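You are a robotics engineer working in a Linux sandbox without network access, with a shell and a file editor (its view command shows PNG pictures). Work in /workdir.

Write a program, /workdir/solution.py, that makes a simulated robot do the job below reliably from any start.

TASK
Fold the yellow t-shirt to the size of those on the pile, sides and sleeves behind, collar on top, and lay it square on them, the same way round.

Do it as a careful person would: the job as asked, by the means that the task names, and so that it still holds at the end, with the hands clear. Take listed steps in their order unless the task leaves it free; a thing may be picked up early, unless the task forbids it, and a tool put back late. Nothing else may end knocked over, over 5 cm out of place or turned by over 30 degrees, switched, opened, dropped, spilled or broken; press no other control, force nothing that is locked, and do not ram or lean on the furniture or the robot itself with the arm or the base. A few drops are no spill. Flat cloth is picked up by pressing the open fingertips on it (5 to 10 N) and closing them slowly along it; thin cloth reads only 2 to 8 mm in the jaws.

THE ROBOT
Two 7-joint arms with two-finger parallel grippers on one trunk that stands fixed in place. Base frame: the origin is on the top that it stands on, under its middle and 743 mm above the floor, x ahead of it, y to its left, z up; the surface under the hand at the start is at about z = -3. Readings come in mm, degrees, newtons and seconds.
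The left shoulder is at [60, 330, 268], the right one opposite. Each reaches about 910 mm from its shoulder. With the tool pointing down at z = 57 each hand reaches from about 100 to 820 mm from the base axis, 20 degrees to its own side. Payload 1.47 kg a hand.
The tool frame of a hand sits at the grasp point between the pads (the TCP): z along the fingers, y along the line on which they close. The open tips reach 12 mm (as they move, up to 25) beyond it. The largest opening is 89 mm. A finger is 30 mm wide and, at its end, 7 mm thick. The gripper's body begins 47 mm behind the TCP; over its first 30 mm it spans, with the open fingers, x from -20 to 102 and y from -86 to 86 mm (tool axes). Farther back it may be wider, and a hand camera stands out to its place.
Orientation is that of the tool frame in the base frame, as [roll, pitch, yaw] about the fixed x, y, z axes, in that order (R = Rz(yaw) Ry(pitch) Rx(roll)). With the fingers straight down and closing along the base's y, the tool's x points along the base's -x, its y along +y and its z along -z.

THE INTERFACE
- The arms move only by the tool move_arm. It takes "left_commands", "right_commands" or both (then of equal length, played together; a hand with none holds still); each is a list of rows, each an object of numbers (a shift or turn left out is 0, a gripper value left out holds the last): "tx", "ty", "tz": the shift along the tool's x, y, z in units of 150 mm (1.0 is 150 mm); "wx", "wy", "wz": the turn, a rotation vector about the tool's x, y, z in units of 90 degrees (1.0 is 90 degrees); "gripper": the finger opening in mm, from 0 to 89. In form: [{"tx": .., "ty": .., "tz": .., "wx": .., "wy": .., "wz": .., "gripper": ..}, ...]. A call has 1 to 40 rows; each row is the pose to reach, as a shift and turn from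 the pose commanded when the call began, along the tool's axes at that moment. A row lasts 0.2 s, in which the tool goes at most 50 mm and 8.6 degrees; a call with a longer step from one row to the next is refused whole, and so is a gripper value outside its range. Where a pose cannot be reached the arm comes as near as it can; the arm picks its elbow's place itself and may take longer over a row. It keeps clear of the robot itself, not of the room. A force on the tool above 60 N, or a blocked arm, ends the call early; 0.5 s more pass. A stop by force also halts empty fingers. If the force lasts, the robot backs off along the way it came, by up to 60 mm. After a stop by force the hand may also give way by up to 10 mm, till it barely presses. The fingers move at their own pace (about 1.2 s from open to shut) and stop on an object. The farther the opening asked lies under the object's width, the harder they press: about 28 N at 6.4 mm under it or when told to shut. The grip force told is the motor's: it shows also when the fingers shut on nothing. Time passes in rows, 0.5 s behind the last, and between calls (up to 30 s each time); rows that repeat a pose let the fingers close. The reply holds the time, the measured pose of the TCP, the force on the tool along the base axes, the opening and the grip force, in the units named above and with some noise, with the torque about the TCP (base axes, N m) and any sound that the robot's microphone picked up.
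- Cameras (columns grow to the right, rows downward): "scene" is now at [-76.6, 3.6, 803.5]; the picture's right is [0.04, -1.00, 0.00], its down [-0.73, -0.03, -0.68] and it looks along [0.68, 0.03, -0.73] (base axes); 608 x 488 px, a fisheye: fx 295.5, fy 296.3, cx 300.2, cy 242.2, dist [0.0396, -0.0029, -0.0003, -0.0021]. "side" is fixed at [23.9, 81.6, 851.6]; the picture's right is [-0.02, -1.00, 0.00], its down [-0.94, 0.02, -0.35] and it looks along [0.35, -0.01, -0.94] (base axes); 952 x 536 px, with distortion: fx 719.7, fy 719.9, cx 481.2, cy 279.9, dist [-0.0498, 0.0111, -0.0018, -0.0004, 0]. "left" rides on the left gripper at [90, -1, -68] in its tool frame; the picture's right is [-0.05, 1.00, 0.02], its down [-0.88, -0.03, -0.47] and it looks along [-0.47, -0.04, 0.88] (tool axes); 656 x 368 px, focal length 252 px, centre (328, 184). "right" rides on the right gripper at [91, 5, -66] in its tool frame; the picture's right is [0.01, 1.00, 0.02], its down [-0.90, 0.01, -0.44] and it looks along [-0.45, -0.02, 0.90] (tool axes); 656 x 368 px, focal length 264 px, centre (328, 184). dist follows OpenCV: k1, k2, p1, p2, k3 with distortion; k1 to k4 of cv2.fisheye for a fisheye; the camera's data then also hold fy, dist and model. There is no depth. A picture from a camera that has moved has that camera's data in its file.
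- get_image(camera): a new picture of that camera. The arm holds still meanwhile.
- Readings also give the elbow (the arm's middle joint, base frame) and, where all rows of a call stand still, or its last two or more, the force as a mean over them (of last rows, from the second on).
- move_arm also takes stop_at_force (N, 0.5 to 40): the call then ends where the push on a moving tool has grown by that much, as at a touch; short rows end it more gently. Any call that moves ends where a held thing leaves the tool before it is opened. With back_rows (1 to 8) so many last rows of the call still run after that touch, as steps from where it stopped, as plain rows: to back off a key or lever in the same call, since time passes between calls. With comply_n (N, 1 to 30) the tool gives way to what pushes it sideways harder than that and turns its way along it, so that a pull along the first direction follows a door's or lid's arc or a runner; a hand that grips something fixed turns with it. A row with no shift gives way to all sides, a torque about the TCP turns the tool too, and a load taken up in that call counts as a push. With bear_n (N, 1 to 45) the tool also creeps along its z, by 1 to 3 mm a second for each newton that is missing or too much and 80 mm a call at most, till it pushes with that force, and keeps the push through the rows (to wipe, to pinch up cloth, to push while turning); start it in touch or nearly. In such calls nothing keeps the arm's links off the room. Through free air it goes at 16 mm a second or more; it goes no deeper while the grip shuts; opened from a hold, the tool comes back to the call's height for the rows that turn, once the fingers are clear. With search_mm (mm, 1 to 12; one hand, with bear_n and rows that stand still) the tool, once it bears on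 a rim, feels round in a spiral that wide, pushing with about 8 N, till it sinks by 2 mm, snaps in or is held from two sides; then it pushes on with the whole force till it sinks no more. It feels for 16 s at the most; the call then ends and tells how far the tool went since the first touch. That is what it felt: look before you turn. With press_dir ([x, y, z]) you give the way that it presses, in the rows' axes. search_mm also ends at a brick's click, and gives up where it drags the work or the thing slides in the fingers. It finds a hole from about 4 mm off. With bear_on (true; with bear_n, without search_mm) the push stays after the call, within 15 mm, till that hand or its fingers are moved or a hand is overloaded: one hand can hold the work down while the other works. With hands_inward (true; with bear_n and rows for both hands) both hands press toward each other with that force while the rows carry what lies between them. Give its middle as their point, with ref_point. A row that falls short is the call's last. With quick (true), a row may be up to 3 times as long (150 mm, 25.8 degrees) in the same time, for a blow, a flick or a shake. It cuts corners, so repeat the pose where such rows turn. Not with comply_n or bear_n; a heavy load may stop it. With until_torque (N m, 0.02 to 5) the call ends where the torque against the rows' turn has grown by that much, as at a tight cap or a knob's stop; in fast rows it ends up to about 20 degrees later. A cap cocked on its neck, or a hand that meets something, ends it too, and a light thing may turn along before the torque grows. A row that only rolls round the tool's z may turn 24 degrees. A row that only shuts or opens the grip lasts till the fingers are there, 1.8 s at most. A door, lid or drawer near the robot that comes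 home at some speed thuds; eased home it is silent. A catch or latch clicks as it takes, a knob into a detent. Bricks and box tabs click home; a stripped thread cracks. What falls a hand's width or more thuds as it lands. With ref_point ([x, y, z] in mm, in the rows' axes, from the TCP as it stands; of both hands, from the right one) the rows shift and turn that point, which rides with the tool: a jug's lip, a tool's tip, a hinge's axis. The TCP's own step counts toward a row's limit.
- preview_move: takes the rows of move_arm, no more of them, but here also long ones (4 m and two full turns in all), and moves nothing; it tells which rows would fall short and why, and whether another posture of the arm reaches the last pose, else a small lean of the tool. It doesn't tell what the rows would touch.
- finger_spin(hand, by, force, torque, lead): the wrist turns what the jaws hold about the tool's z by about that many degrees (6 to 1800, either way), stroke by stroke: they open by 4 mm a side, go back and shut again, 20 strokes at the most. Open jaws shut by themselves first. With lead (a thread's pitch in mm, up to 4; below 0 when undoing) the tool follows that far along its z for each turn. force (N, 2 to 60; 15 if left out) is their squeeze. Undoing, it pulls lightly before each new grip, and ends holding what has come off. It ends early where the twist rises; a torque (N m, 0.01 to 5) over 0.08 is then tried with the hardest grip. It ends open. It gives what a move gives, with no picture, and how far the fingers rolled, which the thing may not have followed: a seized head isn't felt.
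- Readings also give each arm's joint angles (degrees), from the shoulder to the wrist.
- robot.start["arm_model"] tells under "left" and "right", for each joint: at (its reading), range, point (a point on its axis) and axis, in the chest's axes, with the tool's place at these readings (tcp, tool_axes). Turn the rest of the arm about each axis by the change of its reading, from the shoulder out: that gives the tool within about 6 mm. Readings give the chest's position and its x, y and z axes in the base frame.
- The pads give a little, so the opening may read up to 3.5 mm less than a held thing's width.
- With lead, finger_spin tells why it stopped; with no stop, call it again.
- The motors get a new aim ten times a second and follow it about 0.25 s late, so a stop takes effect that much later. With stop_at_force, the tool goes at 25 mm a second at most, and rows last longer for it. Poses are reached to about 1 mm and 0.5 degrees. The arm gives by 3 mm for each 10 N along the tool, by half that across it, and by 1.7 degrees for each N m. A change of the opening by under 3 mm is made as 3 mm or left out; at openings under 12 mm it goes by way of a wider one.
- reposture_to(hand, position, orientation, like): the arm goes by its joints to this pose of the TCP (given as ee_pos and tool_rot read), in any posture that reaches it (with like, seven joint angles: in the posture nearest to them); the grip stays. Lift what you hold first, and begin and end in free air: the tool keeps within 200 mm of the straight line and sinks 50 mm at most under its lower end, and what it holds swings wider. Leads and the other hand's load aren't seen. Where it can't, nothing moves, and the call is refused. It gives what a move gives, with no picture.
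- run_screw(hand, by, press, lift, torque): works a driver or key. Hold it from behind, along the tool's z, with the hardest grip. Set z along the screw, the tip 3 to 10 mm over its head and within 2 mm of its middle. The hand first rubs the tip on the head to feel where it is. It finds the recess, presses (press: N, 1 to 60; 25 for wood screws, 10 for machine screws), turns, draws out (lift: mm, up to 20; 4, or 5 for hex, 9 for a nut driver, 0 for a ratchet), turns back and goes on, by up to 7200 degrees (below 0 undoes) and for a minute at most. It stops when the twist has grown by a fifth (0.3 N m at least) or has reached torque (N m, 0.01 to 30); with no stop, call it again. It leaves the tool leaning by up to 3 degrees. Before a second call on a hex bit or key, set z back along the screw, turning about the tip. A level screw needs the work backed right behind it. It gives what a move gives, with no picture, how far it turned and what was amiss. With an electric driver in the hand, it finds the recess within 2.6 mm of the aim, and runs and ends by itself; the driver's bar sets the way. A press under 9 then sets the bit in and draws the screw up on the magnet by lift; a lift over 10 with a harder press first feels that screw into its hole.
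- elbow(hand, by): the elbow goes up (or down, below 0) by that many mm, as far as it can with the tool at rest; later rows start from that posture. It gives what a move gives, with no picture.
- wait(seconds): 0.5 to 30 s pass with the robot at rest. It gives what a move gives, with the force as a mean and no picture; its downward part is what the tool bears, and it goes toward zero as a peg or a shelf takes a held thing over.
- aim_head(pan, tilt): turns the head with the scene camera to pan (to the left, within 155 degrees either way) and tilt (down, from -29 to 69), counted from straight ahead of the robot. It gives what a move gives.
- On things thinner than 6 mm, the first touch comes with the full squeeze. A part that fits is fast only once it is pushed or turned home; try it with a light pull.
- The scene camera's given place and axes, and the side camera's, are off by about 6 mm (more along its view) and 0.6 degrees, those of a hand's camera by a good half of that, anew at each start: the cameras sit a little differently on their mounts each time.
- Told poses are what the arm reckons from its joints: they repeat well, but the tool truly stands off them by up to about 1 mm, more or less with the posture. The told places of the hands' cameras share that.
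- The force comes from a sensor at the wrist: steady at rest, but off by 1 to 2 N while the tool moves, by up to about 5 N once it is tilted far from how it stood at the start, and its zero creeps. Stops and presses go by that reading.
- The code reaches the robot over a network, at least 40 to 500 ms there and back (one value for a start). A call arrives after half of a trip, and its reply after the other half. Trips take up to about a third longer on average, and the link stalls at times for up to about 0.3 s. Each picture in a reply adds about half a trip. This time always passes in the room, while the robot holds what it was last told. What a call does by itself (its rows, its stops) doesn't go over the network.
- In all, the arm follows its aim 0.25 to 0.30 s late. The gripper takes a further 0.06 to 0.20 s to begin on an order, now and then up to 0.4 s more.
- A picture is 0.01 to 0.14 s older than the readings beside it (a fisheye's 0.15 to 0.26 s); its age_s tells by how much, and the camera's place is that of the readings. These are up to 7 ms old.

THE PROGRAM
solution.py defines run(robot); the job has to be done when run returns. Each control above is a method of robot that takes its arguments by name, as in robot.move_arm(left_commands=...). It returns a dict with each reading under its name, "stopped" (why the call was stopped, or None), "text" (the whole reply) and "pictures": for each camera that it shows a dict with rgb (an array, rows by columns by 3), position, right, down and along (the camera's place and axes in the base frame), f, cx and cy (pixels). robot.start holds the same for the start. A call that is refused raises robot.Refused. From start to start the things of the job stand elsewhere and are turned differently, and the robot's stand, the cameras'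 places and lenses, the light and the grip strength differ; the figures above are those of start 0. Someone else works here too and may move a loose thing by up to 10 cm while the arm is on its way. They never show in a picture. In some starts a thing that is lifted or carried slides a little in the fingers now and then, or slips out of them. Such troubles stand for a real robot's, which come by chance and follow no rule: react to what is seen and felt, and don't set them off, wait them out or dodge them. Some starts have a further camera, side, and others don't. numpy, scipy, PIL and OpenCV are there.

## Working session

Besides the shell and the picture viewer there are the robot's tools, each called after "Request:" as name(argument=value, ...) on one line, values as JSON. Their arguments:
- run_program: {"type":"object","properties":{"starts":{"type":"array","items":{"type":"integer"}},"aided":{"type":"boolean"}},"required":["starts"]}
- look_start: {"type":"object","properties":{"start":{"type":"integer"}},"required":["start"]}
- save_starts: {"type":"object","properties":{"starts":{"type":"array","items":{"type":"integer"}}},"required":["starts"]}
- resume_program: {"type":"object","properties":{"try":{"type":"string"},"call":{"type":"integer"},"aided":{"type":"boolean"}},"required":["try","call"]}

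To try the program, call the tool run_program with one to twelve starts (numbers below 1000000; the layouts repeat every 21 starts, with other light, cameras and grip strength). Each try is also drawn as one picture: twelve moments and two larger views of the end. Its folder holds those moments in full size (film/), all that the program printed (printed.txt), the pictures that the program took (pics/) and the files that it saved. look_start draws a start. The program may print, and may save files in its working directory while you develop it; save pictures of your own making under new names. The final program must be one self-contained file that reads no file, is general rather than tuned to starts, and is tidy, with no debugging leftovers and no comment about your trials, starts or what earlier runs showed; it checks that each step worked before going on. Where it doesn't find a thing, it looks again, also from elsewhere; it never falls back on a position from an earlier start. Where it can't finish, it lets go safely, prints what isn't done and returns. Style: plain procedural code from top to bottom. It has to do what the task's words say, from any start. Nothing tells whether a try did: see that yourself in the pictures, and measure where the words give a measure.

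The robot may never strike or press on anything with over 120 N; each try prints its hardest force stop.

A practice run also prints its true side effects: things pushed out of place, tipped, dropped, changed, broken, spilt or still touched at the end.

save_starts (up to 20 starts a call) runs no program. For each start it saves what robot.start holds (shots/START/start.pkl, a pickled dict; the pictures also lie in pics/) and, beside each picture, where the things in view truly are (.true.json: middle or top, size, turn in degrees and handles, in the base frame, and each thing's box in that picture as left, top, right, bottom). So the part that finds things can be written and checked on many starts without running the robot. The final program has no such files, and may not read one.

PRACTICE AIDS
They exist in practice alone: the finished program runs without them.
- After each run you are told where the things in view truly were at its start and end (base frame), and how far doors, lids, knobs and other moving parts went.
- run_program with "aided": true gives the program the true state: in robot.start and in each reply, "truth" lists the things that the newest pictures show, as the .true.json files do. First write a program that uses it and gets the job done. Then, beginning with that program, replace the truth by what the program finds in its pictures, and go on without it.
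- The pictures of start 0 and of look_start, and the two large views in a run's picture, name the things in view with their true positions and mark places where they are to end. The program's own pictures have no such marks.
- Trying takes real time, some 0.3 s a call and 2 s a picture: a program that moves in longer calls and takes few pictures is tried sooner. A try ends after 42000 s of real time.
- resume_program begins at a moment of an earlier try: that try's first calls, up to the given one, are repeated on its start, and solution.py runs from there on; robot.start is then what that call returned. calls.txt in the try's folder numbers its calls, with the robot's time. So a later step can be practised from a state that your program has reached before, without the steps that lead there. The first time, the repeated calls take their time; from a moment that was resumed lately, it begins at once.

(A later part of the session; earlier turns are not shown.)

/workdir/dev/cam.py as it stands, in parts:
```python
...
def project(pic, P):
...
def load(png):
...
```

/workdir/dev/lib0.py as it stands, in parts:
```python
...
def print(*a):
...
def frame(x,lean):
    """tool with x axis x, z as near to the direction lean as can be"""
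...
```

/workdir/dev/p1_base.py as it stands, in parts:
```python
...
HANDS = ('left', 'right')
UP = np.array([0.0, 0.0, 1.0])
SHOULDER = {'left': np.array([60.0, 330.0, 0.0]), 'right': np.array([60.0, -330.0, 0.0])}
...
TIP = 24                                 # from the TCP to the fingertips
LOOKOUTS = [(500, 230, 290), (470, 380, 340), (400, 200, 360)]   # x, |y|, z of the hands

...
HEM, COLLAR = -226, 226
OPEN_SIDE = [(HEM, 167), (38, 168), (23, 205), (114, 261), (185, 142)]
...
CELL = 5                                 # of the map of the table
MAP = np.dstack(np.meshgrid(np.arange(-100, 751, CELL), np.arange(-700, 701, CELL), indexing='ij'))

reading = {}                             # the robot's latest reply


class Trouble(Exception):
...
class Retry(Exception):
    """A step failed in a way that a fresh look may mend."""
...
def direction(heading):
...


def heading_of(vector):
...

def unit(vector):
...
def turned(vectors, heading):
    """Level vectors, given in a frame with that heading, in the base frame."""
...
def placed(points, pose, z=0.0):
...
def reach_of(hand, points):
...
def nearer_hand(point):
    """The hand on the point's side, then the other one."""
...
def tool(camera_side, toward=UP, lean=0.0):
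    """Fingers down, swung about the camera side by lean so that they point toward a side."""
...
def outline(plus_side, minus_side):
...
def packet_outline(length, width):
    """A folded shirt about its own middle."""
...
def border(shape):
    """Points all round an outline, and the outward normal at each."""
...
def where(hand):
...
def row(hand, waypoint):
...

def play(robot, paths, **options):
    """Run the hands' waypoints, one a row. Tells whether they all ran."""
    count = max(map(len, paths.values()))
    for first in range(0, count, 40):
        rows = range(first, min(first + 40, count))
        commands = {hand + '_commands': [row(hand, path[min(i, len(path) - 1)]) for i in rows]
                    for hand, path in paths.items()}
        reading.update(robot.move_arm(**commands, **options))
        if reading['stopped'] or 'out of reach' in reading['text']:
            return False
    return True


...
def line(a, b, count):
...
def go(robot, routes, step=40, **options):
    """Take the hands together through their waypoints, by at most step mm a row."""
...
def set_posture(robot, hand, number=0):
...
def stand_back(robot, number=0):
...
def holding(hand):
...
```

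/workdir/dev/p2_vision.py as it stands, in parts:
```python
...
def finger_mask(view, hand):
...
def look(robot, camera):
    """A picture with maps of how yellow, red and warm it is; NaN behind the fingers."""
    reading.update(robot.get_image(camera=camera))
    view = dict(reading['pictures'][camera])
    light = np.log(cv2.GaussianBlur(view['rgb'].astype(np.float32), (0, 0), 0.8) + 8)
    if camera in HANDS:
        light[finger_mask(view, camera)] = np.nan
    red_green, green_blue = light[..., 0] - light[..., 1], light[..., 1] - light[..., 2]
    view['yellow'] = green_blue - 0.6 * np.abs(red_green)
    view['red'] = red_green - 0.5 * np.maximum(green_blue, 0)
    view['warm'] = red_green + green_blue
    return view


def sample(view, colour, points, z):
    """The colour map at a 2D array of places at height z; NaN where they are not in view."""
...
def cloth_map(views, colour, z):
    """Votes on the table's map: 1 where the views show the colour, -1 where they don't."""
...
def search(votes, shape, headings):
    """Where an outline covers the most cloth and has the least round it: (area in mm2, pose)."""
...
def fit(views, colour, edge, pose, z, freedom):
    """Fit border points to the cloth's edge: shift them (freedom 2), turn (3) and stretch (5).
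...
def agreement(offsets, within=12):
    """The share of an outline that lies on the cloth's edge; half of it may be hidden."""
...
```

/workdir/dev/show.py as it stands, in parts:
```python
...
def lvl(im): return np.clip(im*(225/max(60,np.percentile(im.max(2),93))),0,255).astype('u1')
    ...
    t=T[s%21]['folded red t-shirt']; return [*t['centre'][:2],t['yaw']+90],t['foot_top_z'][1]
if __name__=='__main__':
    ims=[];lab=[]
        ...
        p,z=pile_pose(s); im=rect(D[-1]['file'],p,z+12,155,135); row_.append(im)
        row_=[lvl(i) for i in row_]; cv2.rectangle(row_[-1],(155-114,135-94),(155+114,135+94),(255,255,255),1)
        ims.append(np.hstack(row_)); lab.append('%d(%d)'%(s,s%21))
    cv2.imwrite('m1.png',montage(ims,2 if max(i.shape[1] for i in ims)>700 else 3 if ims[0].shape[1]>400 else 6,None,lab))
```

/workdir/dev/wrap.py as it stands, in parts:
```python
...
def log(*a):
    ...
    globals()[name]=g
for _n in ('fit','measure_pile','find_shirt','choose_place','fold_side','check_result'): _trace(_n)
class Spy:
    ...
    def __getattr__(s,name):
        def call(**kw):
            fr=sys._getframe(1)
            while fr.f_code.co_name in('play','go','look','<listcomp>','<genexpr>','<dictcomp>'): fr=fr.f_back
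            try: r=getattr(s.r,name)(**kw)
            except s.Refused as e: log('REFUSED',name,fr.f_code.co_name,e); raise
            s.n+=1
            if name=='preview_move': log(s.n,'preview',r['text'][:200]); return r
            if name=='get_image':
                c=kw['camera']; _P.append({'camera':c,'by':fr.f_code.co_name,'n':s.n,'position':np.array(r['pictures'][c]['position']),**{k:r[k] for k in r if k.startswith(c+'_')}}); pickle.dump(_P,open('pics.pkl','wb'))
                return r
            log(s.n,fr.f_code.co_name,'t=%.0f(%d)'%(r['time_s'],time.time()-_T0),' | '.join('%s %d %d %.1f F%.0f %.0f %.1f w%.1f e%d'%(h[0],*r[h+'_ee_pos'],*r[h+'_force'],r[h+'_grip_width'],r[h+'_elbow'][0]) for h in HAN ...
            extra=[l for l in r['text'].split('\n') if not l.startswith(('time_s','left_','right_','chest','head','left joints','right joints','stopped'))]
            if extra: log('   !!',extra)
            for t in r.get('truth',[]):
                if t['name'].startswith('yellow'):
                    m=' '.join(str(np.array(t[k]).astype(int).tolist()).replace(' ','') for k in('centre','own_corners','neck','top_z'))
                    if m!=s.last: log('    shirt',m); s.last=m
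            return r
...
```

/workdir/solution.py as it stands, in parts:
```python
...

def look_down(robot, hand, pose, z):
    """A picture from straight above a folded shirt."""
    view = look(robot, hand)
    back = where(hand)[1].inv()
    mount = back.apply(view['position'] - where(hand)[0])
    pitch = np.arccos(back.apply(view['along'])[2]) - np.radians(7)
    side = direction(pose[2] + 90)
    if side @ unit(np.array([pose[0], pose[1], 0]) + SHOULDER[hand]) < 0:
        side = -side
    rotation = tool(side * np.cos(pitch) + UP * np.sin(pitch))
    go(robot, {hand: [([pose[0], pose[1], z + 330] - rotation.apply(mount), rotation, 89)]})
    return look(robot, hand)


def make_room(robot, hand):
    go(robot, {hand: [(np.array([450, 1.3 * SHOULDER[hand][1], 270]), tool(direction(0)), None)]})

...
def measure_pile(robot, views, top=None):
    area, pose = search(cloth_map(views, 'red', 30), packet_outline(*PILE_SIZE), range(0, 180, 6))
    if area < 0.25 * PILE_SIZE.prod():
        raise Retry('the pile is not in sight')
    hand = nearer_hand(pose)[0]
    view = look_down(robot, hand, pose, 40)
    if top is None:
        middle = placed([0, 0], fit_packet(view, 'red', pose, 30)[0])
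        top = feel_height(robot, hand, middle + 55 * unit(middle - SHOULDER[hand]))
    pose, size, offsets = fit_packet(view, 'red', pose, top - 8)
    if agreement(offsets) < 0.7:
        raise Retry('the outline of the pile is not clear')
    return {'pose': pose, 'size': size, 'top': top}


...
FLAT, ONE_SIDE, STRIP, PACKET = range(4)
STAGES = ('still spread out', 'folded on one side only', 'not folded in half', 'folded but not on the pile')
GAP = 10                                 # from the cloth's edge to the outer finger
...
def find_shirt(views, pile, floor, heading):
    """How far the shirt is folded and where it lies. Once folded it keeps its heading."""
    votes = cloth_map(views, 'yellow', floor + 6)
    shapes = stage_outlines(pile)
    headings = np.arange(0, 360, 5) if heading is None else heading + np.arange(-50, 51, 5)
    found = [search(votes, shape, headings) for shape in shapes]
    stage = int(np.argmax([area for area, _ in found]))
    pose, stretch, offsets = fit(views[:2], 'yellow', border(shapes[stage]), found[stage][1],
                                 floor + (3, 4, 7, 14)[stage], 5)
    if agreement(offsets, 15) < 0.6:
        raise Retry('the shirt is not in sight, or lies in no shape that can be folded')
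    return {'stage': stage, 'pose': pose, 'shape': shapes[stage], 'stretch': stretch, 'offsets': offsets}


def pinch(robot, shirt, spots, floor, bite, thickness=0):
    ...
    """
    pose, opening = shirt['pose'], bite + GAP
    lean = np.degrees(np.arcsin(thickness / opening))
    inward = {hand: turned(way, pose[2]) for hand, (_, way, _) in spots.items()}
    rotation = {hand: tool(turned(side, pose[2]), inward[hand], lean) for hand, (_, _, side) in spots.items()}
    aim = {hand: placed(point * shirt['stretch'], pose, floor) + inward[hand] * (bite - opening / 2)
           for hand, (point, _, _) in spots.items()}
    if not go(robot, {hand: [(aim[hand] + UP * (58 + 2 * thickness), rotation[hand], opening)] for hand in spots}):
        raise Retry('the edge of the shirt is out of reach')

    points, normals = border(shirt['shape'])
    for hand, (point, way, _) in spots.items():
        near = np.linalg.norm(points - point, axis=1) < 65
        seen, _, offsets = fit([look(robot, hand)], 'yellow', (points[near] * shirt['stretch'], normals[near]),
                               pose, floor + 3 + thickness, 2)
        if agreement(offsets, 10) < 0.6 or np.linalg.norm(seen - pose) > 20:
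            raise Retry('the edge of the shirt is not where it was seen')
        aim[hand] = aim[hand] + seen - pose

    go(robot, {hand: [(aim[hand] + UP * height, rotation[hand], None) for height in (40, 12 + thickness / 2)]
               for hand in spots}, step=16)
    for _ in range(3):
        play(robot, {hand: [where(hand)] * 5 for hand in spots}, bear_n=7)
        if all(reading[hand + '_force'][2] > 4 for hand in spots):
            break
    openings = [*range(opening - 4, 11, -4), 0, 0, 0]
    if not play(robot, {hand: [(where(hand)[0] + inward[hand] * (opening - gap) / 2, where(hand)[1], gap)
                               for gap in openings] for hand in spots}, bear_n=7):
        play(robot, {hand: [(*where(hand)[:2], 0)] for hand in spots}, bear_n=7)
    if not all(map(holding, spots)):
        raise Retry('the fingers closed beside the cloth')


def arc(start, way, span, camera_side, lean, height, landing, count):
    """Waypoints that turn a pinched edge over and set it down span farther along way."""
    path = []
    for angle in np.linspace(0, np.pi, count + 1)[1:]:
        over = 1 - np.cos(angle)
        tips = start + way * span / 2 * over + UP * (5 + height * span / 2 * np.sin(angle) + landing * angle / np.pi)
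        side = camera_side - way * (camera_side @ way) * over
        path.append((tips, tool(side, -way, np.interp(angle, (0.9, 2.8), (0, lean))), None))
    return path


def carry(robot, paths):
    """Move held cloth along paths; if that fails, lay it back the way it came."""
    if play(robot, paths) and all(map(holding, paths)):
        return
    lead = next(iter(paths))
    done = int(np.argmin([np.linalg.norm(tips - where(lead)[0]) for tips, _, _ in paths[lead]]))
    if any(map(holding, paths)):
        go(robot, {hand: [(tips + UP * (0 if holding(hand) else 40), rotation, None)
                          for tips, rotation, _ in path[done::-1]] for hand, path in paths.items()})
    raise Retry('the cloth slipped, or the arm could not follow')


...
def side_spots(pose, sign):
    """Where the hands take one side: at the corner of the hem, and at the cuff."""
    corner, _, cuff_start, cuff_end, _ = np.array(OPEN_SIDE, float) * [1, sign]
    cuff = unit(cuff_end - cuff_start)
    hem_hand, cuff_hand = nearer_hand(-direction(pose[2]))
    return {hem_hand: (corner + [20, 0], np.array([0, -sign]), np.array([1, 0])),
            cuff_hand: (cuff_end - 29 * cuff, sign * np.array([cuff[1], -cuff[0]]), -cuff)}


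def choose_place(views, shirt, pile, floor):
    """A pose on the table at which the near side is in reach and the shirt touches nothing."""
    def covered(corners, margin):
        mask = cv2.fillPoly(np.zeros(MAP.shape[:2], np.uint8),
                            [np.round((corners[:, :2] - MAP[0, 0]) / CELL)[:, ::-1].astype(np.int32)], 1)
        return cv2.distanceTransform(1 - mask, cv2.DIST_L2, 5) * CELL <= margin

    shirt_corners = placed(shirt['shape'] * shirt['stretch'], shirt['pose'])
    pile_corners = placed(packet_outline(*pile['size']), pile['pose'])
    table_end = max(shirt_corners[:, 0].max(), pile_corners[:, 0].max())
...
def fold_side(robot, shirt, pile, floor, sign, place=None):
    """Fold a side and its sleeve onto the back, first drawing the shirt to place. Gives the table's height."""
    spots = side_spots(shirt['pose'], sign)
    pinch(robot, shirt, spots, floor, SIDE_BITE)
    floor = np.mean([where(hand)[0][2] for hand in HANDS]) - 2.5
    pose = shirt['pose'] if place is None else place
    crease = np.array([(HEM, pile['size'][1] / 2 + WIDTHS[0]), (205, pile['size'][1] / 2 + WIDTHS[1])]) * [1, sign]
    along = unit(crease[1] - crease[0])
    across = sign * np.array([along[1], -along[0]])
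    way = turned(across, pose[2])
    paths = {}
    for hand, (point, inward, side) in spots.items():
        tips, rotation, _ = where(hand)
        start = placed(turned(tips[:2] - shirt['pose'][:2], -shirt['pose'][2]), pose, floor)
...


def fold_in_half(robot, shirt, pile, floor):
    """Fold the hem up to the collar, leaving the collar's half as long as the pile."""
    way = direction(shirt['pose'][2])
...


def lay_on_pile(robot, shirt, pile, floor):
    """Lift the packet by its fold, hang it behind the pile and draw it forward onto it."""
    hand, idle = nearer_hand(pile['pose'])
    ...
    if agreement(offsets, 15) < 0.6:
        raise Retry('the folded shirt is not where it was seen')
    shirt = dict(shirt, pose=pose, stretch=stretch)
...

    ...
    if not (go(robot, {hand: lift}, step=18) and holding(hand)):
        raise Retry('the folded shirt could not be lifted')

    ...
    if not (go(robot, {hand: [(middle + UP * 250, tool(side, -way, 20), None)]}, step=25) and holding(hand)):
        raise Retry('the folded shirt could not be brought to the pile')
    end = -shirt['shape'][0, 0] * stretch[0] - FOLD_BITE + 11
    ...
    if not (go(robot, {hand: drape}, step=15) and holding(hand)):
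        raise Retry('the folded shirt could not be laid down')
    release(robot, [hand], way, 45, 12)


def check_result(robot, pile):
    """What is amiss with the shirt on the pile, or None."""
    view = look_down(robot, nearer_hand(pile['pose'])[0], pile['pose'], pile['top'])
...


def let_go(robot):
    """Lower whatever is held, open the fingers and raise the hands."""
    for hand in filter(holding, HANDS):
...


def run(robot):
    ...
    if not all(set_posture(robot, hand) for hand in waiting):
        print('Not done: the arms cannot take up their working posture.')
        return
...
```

```bash
cd /workdir/dev; python3 - <<'EOF'
s=open('p1_base.py').read()
s=s.replace("""reading = {}                             # the robot's latest reply
""","""reading = {}                             # the robot's latest reply
camera_shift = {}                        # how far each hand's camera sits off its told place
""")
s=s.replace('''def play(robot, paths, **options):
    """Run the hands' waypoints, one a row. Tells whether they all ran."""
''','''def elbow_is_safe(hand, waypoint):
    """With the wrist drawn in toward the shoulder, the elbow would swing out behind the robot."""
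    wrist = waypoint[0] - waypoint[1].apply([0, 0, WRIST])
    return reach_of(hand, wrist) > np.interp(wrist[2], (340, 430), (200, 250))


def play(robot, paths, **options):
    """Run the hands' waypoints, one a row. Tells whether they all ran."""
    if not all(elbow_is_safe(hand, waypoint) for hand, path in paths.items() for waypoint in path):
        return False
''')
s=s.replace("""LOOKOUTS =""","""WRIST = 282                              # from the fingertips back to the wrist
LOOKOUTS =""")
open('p1_base.py','w').write(s)
s=open('p2_vision.py').read()
s=s.replace("""        light[finger_mask(view, camera)] = np.nan
""","""        view['position'] = view['position'] + where(camera)[1].apply(camera_shift.get(camera, np.zeros(3)))
        light[finger_mask(view, camera)] = np.nan
""")
s+='''def look_down(robot, hand, pose, z):
    """A picture from straight above a folded shirt."""
    view = look(robot, hand)
    back = where(hand)[1].inv()
    mount = back.apply(view['position'] - where(hand)[0])
    pitch = np.arccos(back.apply(view['along'])[2]) - np.radians(5)
    out = placed([0, 0], pose) - SHOULDER[hand]
    radius = max(np.linalg.norm(out), 220)
    side = direction(heading_of(out) + np.sign(SHOULDER[hand][1]) * np.interp(radius, (250, 550), (135, 45)))
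    rotation = tool(side * np.cos(pitch) + UP * np.sin(pitch))
    eye = SHOULDER[hand] + unit(out) * radius + UP * (z + 360)
    go(robot, {hand: [(eye - rotation.apply(mount), rotation, 89)]})
    return look(robot, hand)


'''
open('p2_vision.py','w').write(s)
EOF
cat > p3_steps.py <<'EOF'
def make_room(robot, hand):
    go(robot, {hand: [(np.array([450, 1.3 * SHOULDER[hand][1], 270]), tool(direction(0)), None)]})


def feel_height(robot, hand, spot, start):
    """The height of the surface at a spot, by a light touch from the height start."""
    above = (spot + UP * start, tool(where(hand)[1].apply([1, 0, 0]) * [1, 1, 0]), 30)
    if not go(robot, {hand: [above]}):
        raise Retry('the hand cannot get there')
    go(robot, {hand: [(spot - UP * 30, above[1], None)]}, step=10, stop_at_force=3)
    touched, height = reading['stopped'], where(hand)[0][2]
    go(robot, {hand: [above]})
    if not touched:
        raise Retry('nothing was felt under the fingers')
    return height


# ---------------------------------------------------------------- the pile

PILE_SIZE = np.array([220.0, 175.0])     # a first guess, which the fit stretches


def fit_pile(view, pose, z):
    """The top shirt of the pile, whichever way round it lies: pose, size, offsets."""
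    shape = packet_outline(*PILE_SIZE)
    _, pose = search(cloth_map([view], 'red', z), shape, pose[2] + np.arange(-90, 90, 5))
    fits = [fit([view], 'red', border(shape), pose + [0, 0, turn], z, 5) for turn in (0, 180)]
    pose, stretch, offsets = min(fits, key=lambda found: np.abs(np.nan_to_num(found[2], nan=4)).mean())
    return pose, stretch * PILE_SIZE, offsets


def measure_pile(robot, views, top=None):
    area, pose = search(cloth_map(views, 'red', 30), packet_outline(*PILE_SIZE), range(0, 180, 6))
    if area < 0.25 * PILE_SIZE.prod():
        raise Retry('the pile is not in sight')
    hand = nearer_hand(pose)[0]
    view = look_down(robot, hand, pose, 40)
    if top is None:
        middle = placed([0, 0], fit_pile(view, pose, 30)[0])
        top = feel_height(robot, hand, middle + 55 * unit(middle - SHOULDER[hand]), 110)
    pose, size, offsets = fit_pile(view, pose, top - 8)
    if agreement(offsets) < 0.7 or top < 10:
        raise Retry('the outline of the pile is not clear')
    return {'pose': pose, 'size': size, 'top': top}


# --------------------------------------------------------------- the shirt

FLAT, ONE_SIDE, STRIP, PACKET = range(4)
STAGES = ('still spread out', 'folded on one side only', 'not folded in half', 'folded but not on the pile')
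GAP = 10                                 # from the cloth's edge to the outer finger
SIDE_BITE, HEM_BITE, FOLD_BITE = 30, 42, 40
SIDE_LEAN, HEM_LEAN, LAY_LEAN, LIFT_LEAN = 25, 18, 45, 25
HEM_THICK = 4
WIDTHS = (-7, 14)
RUN_UP = 125
SHORT = 4
LIFT_ON = 40
SIDE_SWEEP = 18
SIDE_LAND = 10


def stage_outlines(pile):
    length, width = pile['size']
    folded = [(HEM, width / 2), (205, width / 2 + 6)]
    return [outline(OPEN_SIDE, OPEN_SIDE), outline(folded, OPEN_SIDE), outline(folded, folded),
            packet_outline(length, width + 6)]


def find_shirt(views, pile, floor, heading):
    """How far the shirt is folded and where it lies. Once folded it keeps its heading."""
    votes = cloth_map(views, 'yellow', floor + 6)
    shapes = stage_outlines(pile)
    headings = np.arange(0, 360, 5) if heading is None else heading + np.arange(-50, 51, 5)
    found = [search(votes, shape, headings) for shape in shapes]
    stage = int(np.argmax([area for area, _ in found]))
    points, normals = border(shapes[stage])
    if stage == ONE_SIDE:
        points, normals = points[normals[:, 1] < 0.9], normals[normals[:, 1] < 0.9]
    pose, stretch, offsets = fit(views[:2], 'yellow', (points, normals), found[stage][1],
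                                 floor + (3, 3, 7, 14)[stage], 5)
    if agreement(offsets, 15) < 0.6:
        raise Retry('the shirt is not in sight, or lies in no shape that can be folded')
    return {'stage': stage, 'pose': pose, 'shape': shapes[stage], 'stretch': stretch, 'floor': floor}


def sight(robot, shirt, spots, bite, thickness=0):
    """Hover over each hand's spot on the edge: (point, inward, camera side) in the shirt's frame.

    Gives the waypoints at which the open fingers stand astride the edge, as seen from close by.
    """
    pose, opening = shirt['pose'], bite + GAP
    lean = np.degrees(np.arcsin(thickness / opening))
    aims = {hand: (placed(point * shirt['stretch'] + inward * (bite - opening / 2), pose, shirt['floor']),
                   tool(turned(side, pose[2]), turned(inward, pose[2]), lean), opening)
            for hand, (point, inward, side) in spots.items()}
    if not go(robot, {hand: [(aim[0] + UP * (58 + 2 * thickness), *aim[1:])] for hand, aim in aims.items()}):
        raise Retry('the edge of the shirt is out of reach')
    points, normals = border(shirt['shape'])
    for hand, (point, _, _) in spots.items():
        near = np.linalg.norm(points - point, axis=1) < (110 if thickness else 65)
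        seen, _, offsets = fit([look(robot, hand)], 'yellow', (points[near] * shirt['stretch'], normals[near]),
                               pose, shirt['floor'] + 3 + thickness, 2)
        if agreement(offsets, 10) < 0.6 or np.linalg.norm(seen - pose) > 25:
            raise Retry('the edge of the shirt is not where it was seen')
        aims[hand] = (aims[hand][0] + seen - pose, *aims[hand][1:])
    return aims


def true_cameras(robot, shirt):
    """Find each hand camera's error from two looks at one spot, half a turn apart."""
    spots = side_spots(shirt['pose'], 1)
    first = sight(robot, shirt, {hand: (point, inward, -side) for hand, (point, inward, side) in spots.items()}, SIDE_BITE)
    go(robot, {hand: [(where(hand)[0], tool(direction(0)), None)] for hand in HANDS})
    second = sight(robot, shirt, spots, SIDE_BITE)
    shifts = {hand: second[hand][1].inv().apply(first[hand][0] - second[hand][0]) / 2 for hand in HANDS}
    if max(map(np.linalg.norm, shifts.values())) > 15:
        raise Retry('the shirt moved while it was measured')
    camera_shift.update(shifts)
    return shifts


def pinch(robot, shirt, spots, bite, thickness=0):
    """Take the edge: one finger presses on the cloth and stays put, the other sweeps the edge against it."""
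    aims = sight(robot, shirt, spots, bite, thickness)
    go(robot, {hand: [(tips + UP * height, rotation, None) for height in (40, 9 + thickness / 2)]
               for hand, (tips, rotation, _) in aims.items()}, step=16)
    for _ in range(3):
        play(robot, {hand: [where(hand)] * (5 + thickness // 2) for hand in spots}, bear_n=7)
        if all(reading[hand + '_force'][2] > 4 for hand in spots):
            break
    opening = bite + GAP
    closing = {hand: [(where(hand)[0] + turned(inward, shirt['pose'][2]) * (opening - gap) / 2, where(hand)[1], gap)
                      for gap in [*range(opening - 4, 11, -4), 0, 0, 0]] for hand, (_, inward, _) in spots.items()}
    if not play(robot, closing, bear_n=7):
        play(robot, {hand: [(*where(hand)[:2], 0)] for hand in spots}, bear_n=7)
    if not all(map(holding, spots)):
        raise Retry('the fingers closed beside the cloth')
    return aims


def arc(start, way, span, camera_side, lean, height, landing, count):
    """Waypoints that turn a pinched edge over and set it down span farther along way."""
    path = []
    for angle in np.linspace(0, np.pi, count + 1)[1:]:
        over = 1 - np.cos(angle)
        tips = start + way * span / 2 * over + UP * (5 + height * span / 2 * np.sin(angle) + landing * angle / np.pi)
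        side = camera_side - way * (camera_side @ way) * over
        path.append((tips, tool(side, -way, np.interp(angle, (0.9, 2.8), (0, lean))), None))
    return path


def carry(robot, paths):
    """Move held cloth along paths; if that fails, lay it back the way it came."""
    if play(robot, paths) and all(map(holding, paths)):
        return
    lead = next(iter(paths))
    done = int(np.argmin([np.linalg.norm(tips - where(lead)[0]) for tips, _, _ in paths[lead]]))
    if any(map(holding, paths)):
        go(robot, {hand: [(tips + UP * (0 if holding(hand) else 40), rotation, None)
                          for tips, rotation, _ in path[done::-1]] for hand, path in paths.items()})
    raise Retry('the cloth slipped, or the arm could not follow')


def release(robot, hands, way, opening, sweep, rise):
    """Open while moving on by sweep, so that the pinched edge falls flat and leaves the fingers."""
    moves = [(on, min(rise, 4 + on)) for on in range(0, sweep + 1, 6)]
    moves += [(sweep + on, rise + up) for on, up in ((2, 5), (5, 12), (12, 22), (20, 40), (20, 70))]
    play(robot, {hand: [(where(hand)[0] + way * on + UP * up, where(hand)[1], opening) for on, up in moves]
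                 for hand in hands})


def side_spots(pose, sign):
    """Where the hands take one side: at the corner of the hem, and at the cuff."""
    corner, _, cuff_start, cuff_end, _ = np.array(OPEN_SIDE, float) * [1, sign]
    cuff = unit(cuff_end - cuff_start)
    hem_hand, cuff_hand = nearer_hand(-direction(pose[2]))
    return {hem_hand: (corner + [20, 0], np.array([0, -sign]), np.array([1, 0])),
            cuff_hand: (cuff_end - 29 * cuff, sign * np.array([cuff[1], -cuff[0]]), -cuff)}


def choose_place(views, shirt, pile):
    """A pose on the table at which the near side is in reach and the shirt touches nothing."""
    def covered(corners, margin):
        mask = cv2.fillPoly(np.zeros(MAP.shape[:2], np.uint8),
                            [np.round((corners[:, :2] - MAP[0, 0]) / CELL)[:, ::-1].astype(np.int32)], 1)
        return cv2.distanceTransform(1 - mask, cv2.DIST_L2, 5) * CELL <= margin

    shirt_corners = placed(shirt['shape'] * shirt['stretch'], shirt['pose'])
    pile_corners = placed(packet_outline(*pile['size']), pile['pose'])
    table_end = max(shirt_corners[:, 0].max(), pile_corners[:, 0].max())
    bare = ~covered(shirt_corners, 12) & (MAP[..., 0] > 130) & (MAP[..., 0] < table_end - 20)
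    taken = covered(pile_corners, 10)
    for view in views[:2]:
        warmth = sample(view, 'warm', MAP, shirt['floor'])
        warm = bare & (warmth > max(np.nanmedian(warmth[bare]) + 0.5, 0.3))
        taken |= cv2.morphologyEx(warm.astype(np.uint8), cv2.MORPH_OPEN, np.ones((2, 2))) > 0
    room = cv2.distanceTransform(1 - taken.astype(np.uint8), cv2.DIST_L2, 5) * CELL

    needs_room = np.vstack([border(shirt['shape'])[0][::3], [(HEM - 22, 0), (COLLAR + 35, 0)]])
    strip = stage_outlines(pile)[STRIP]

    def cost(pose):
        clear = []
        for share in (0.5, 0.75, 1):
            cells = (placed(needs_room, shirt['pose'] + (pose - shirt['pose']) * share)[:, :2] - MAP[0, 0]) / CELL
            clear.append(room[tuple(np.clip(np.round(cells), 0, np.subtract(room.shape, 1)).astype(int).T)].min())
        wants = [12 - clear[0], 16 - clear[1], 25 - clear[2], 2 * (placed(strip, pose)[:, 0].max() - table_end - 5)]
        for sign in (1, -1):
            for hand, (point, _, _) in side_spots(pose, sign).items():
                radius = reach_of(hand, placed(point, pose))
                wants += [245 - radius, 3 * (225 - radius), 2 * (radius - 700)]
        change = pose - shirt['pose']
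        return np.sum(np.maximum(wants, 0) ** 2) + np.sum((change / [40, 20, 2]) ** 2)

    return min((np.array([x, y, shirt['pose'][2] + turn]) for x in range(400, 451, 10)
                for y in range(-100, 101, 10) for turn in range(-24, 25, 3)), key=cost)


def fold_side(robot, shirt, pile, sign, place=None):
    """Fold a side and its sleeve onto the back, first drawing the shirt to place."""
    spots = side_spots(shirt['pose'], sign)
    pinch(robot, shirt, spots, SIDE_BITE)
    pose = shirt['pose'] if place is None else place
    crease = np.array([(HEM, pile['size'][1] / 2 + WIDTHS[0]), (205, pile['size'][1] / 2 + WIDTHS[1])]) * [1, sign]
    along = unit(crease[1] - crease[0])
    across = sign * np.array([along[1], -along[0]])
    way = turned(across, pose[2])
    paths = {}
    for hand, (point, inward, side) in spots.items():
        tips, rotation, _ = where(hand)
        start = placed(turned(tips[:2] - shirt['pose'][:2], -shirt['pose'][2]), pose, shirt['floor'])
        side = turned(side, pose[2])
        span = 2 * (crease[0] - point - inward * SIDE_BITE) @ across
        paths[hand] = arc(start, way, span, side, SIDE_LEAN, 0.85, SIDE_LAND, 16)
        if place is not None:
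            lifted, drawn = (tips + UP * 8, rotation, None), (start + UP * 10, tool(side), None)
            paths[hand] = [lifted, *line(lifted, drawn, 11), drawn, *paths[hand]]
    carry(robot, paths)
    release(robot, HANDS, way, 36, SIDE_SWEEP, 4)


def fold_in_half(robot, shirt, pile):
    """Fold the hem up to the collar, leaving the collar's half as long as the pile."""
    hand, idle = nearer_hand(direction(shirt['pose'][2]))
    along, side = np.array([1, 0]), np.array([0, 1])
    make_room(robot, idle)
    collar = sight(robot, shirt, {hand: (along * COLLAR, along, side)}, HEM_BITE, HEM_THICK)[hand][0]
    hem = pinch(robot, shirt, {hand: (along * HEM, along, side)}, HEM_BITE, HEM_THICK)[hand][0]
    way = unit(collar - hem)
    hem_half = np.linalg.norm(collar - hem) - (pile['size'][0] - SHORT) - 11
    start = where(hand)[0] * [1, 1, 0] + UP * shirt['floor']
    carry(robot, {hand: arc(start, way, 2 * (hem_half - HEM_BITE), turned(side, heading_of(way)),
                            HEM_LEAN, 0.92, 26, 24)})
    release(robot, [hand], way, 40, 30, 4)
    return hem, collar


def lay_on_pile(robot, shirt, pile):
    """Lift the packet by its fold, hang it behind the pile and draw it forward onto it."""
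    hand, idle = nearer_hand(pile['pose'])
    make_room(robot, idle)
    view = look_down(robot, hand, shirt['pose'], shirt['floor'])
    pose, stretch, offsets = fit([view], 'yellow', border(shirt['shape']), shirt['pose'], shirt['floor'] + 12, 5)
    if agreement(offsets, 15) < 0.6:
        raise Retry('the folded shirt is not where it was seen')
    shirt = dict(shirt, pose=pose, stretch=stretch)
    inward = direction(pose[2])
    side = np.array([0, 1])
    pinch(robot, shirt, {hand: (shirt['shape'][0] * [1, 0], np.array([1, 0]), side)}, FOLD_BITE, 6)

    start = where(hand)[0]
    lift = [(start + inward * on * LIFT_ON + UP * up, tool(turned(side, pose[2]), inward, lean), None)
            for on, up, lean in ((0, 50, LIFT_LEAN), (0.5, 130, LIFT_LEAN), (1, 200, LIFT_LEAN), (1, 260, LIFT_LEAN / 2))]
    if not (go(robot, {hand: lift}, step=18) and holding(hand)):
        raise Retry('the folded shirt could not be lifted')

    way = -direction(pile['pose'][2])
    side = turned(side, heading_of(way))
    middle = placed([0, 0], pile['pose'], pile['top'])
    if not (go(robot, {hand: [(middle + UP * 250, tool(side, -way, 20), None)]}, step=25) and holding(hand)):
        raise Retry('the folded shirt could not be brought to the pile')
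    end = -2 * shirt['shape'][0, 0] * stretch[0] - 22 - pile['size'][0] / 2
    for run_up, lean in ((RUN_UP, LAY_LEAN), (RUN_UP, 55), (RUN_UP - 10, 60), (RUN_UP - 25, 60)):
        drape = [(middle + way * on + UP * up, tool(side, -way, k), None) for on, up, k in (
            (-run_up + 10, 225, lean), (-run_up, 175, lean), (-70, 158, lean), (10, 112, LAY_LEAN),
            (end - 27, 57, 45), (end, 20, 45))]
        if 'every row' in robot.preview_move(**{hand + '_commands': [row(hand, point) for point in drape]})['text']:
            break
    for part in (drape[:2], drape[2:4], drape[4:]):
        if not (go(robot, {hand: part}, step=15) and holding(hand)):
            raise Retry('the folded shirt could not be laid down')
    release(robot, [hand], way, 45, 30, 12)


def check_result(robot, pile):
    """What is amiss with the shirt on the pile, or None."""
    view = look_down(robot, nearer_hand(pile['pose'])[0], pile['pose'], pile['top'])
    pose, stretch, offsets = fit([view], 'yellow', border(packet_outline(*pile['size'])), pile['pose'], pile['top'] + 15, 5)
    return None


def let_go(robot):
    """Lower whatever is held, open the fingers and raise the hands."""
    for hand in filter(holding, HANDS):
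        tips, rotation, _ = where(hand)
        go(robot, {hand: [(np.minimum(tips, [np.inf, np.inf, 70]), rotation, None)]}, stop_at_force=8)
    play(robot, {hand: [(where(hand)[0] + UP * 6, where(hand)[1], 45)] * 4 for hand in HANDS})
    go(robot, {hand: [(np.maximum(where(hand)[0], [-np.inf, -np.inf, 70]), *where(hand)[1:])] for hand in HANDS})


def run(robot):
    reading.update(robot.start)
    reading.update(robot.aim_head(pan=0, tilt=62))
    waiting = [hand for hand in HANDS if not set_posture(robot, hand)]
    if not all(set_posture(robot, hand) for hand in waiting):
        print('Not done: the arms cannot take up their working posture.')
        return
    floor, pile, heading, failures = None, None, None, 0
    for _ in range(9):
        try:
            stand_back(robot, failures % len(LOOKOUTS))
            views = [look(robot, camera) for camera in (*HANDS, 'scene')]
            if pile is None:
                pile = measure_pile(robot, views)
            if floor is None:
                shirt = find_shirt(views, pile, 0, heading)
                floor = feel_height(robot, nearer_hand(pile['pose'])[0], placed([-170, 100], shirt['pose']), 50) - 3
            shirt = find_shirt(views, pile, floor, heading)
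            heading = shirt['pose'][2]
            if shirt['stage'] == FLAT:
                if not camera_shift:
                    true_cameras(robot, shirt)
                fold_side(robot, shirt, pile, 1, choose_place(views, shirt, pile))
            elif shirt['stage'] == ONE_SIDE:
                fold_side(robot, shirt, pile, -1)
            elif shirt['stage'] == STRIP:
                fold_in_half(robot, shirt, pile)
            else:
                pile = measure_pile(robot, views, pile['top'])
                lay_on_pile(robot, shirt, pile)
                check_result(robot, pile)
                break
            failures = 0
        except (Retry, robot.Refused) as reason:
            print(reason)
            failures += 1
            let_go(robot)
            if failures > 2:
                break
    stand_back(robot)
EOF
python3 - <<'EOF'
s=open('wrap.py').read()
s=s.replace("'fold_side','check_result')","'true_cameras','feel_height','fold_in_half')")
s+='''
_check=check_result
def check_result(robot,pile):
    r=_check(robot,pile); h=nearer_hand(pile['pose'])[0]; p,R,_=where(h)
    def stereo():
        go(robot,{h:[(p+R.apply([0,70,0]),R,None)]}); look(robot,h)
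    stereo(); return r
LAY=[273,294,266,279,279,276,289,323,314,316,286,296,297,309,279,294,297,328,298,280,276],[17,-56,-44,13,-59,-64,-36,-20,-21,33,-53,-49,-25,-56,-27,-41,-78,-70,-67,-68,-1]
def layout(robot):
    c=[t for t in robot.start['truth'] if t['name'].startswith('yellow')][0]['centre']
    return int(np.argmin(np.hypot(np.subtract(LAY[0],c[0]),np.subtract(LAY[1],c[1]))))
'''
open('wrap.py','w').write(s)
s=open('show.py').read()
s=s.replace("        row_=[lvl(i) for i in row_]; cv2.rectangle(row_[-1],(155-114,135-94),(155+114,135+94),(255,255,255),1)\n","""        row_=[lvl(i) for i in row_]; cv2.rectangle(row_[-1],(155-114,135-94),(155+114,135+94),(255,255,255),1)
        S=[q for q in P if q['by']=='stereo']
        if S:
            Hm,txt=height(D[-1]['file'],S[-1]['file'],p,z); row_.append(Hm); print(s,txt)
""")
s=s.replace("if __name__","""def height(f1,f2,pose,z0,hu=135,hv=135):
    A,B=load(f1),load(f2); I,J=np.meshgrid(np.arange(-hu,hu,1.),np.arange(hv,-hv,-1.)); G=placed(np.dstack([I,J]),pose,0); C=[]; zs=np.arange(0,70,2.); Y=[]
    def R(p,z):
        u,v=project(p,G+[0,0,z0+z]); return np.log(cv2.remap(p['rgb'].astype('f4'),u.astype('f4'),v.astype('f4'),cv2.INTER_LINEAR)+8)
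    g=lambda a,s:cv2.GaussianBlur(a,(0,0),s)
    for z in zs:
        a,b=R(A,z),R(B,z); Y.append(a[...,1]-a[...,2]-.6*abs(a[...,0]-a[...,1])); a,b=[g(i[...,1]+i[...,0],1.2)-g(i[...,1]+i[...,0],4) for i in(a,b)]
        a,b=[i/np.sqrt(g(i*i,4)+1e-5) for i in(a,b)]; C.append(g(a*b,7))
    H=cv2.medianBlur(np.argmax(C,0).astype('u1'),15)*2
    m=(g(Y[8],1)>.25).astype('u1'); c=max(cv2.findContours(m,cv2.RETR_EXTERNAL,1)[0],key=cv2.contourArea); m=cv2.morphologyEx(cv2.fillPoly(m*0,[c],1),cv2.MORPH_CLOSE,np.ones((9,9)))
    inner=cv2.erode(m,np.ones((25,25)))>0; x,y,w,h=cv2.boundingRect(c); r=cv2.minAreaRect(c)
    im=cv2.applyColorMap(np.clip(H*255./60,0,255).astype('u1'),cv2.COLORMAP_TURBO)*m[...,None]
    return im,'fold %d collar %d v %d..%d size %dx%d fill %.2f turn %.0f H10/50/90/99 %s sd %.1f'%(x-hu,x+w-hu,hv-y-h,hv-y,w,h,m.sum()/r[1][0]/r[1][1],(r[2]+45)%90-45,np.percentile(H[inner],[10,50,90,99]).astype(int),H[inner].std())
if __name__""")
s=s.replace("ims.append(np.hstack(row_))","ims.append(cv2.resize(np.hstack(row_),None,fx=.72,fy=.72,interpolation=cv2.INTER_AREA))")
open('show.py','w').write(s)
EOF
cat > tw.py <<'EOF'
def tweak(robot):
    k=layout(robot)
    v=dict(LIFT_LEAN=(25,40,10)[k%3],LIFT_ON=(40,0)[k//3%2],FOLD_BITE=(40,34)[k%2])
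    globals().update(v); log('tweak',k,v)
EOF
cat p1_base.py p2_vision.py p3_steps.py wrap.py tw.py > ../solution.py; python3 -c "import ast;ast.parse(open('../solution.py').read())"
```

```text
(no output)
```

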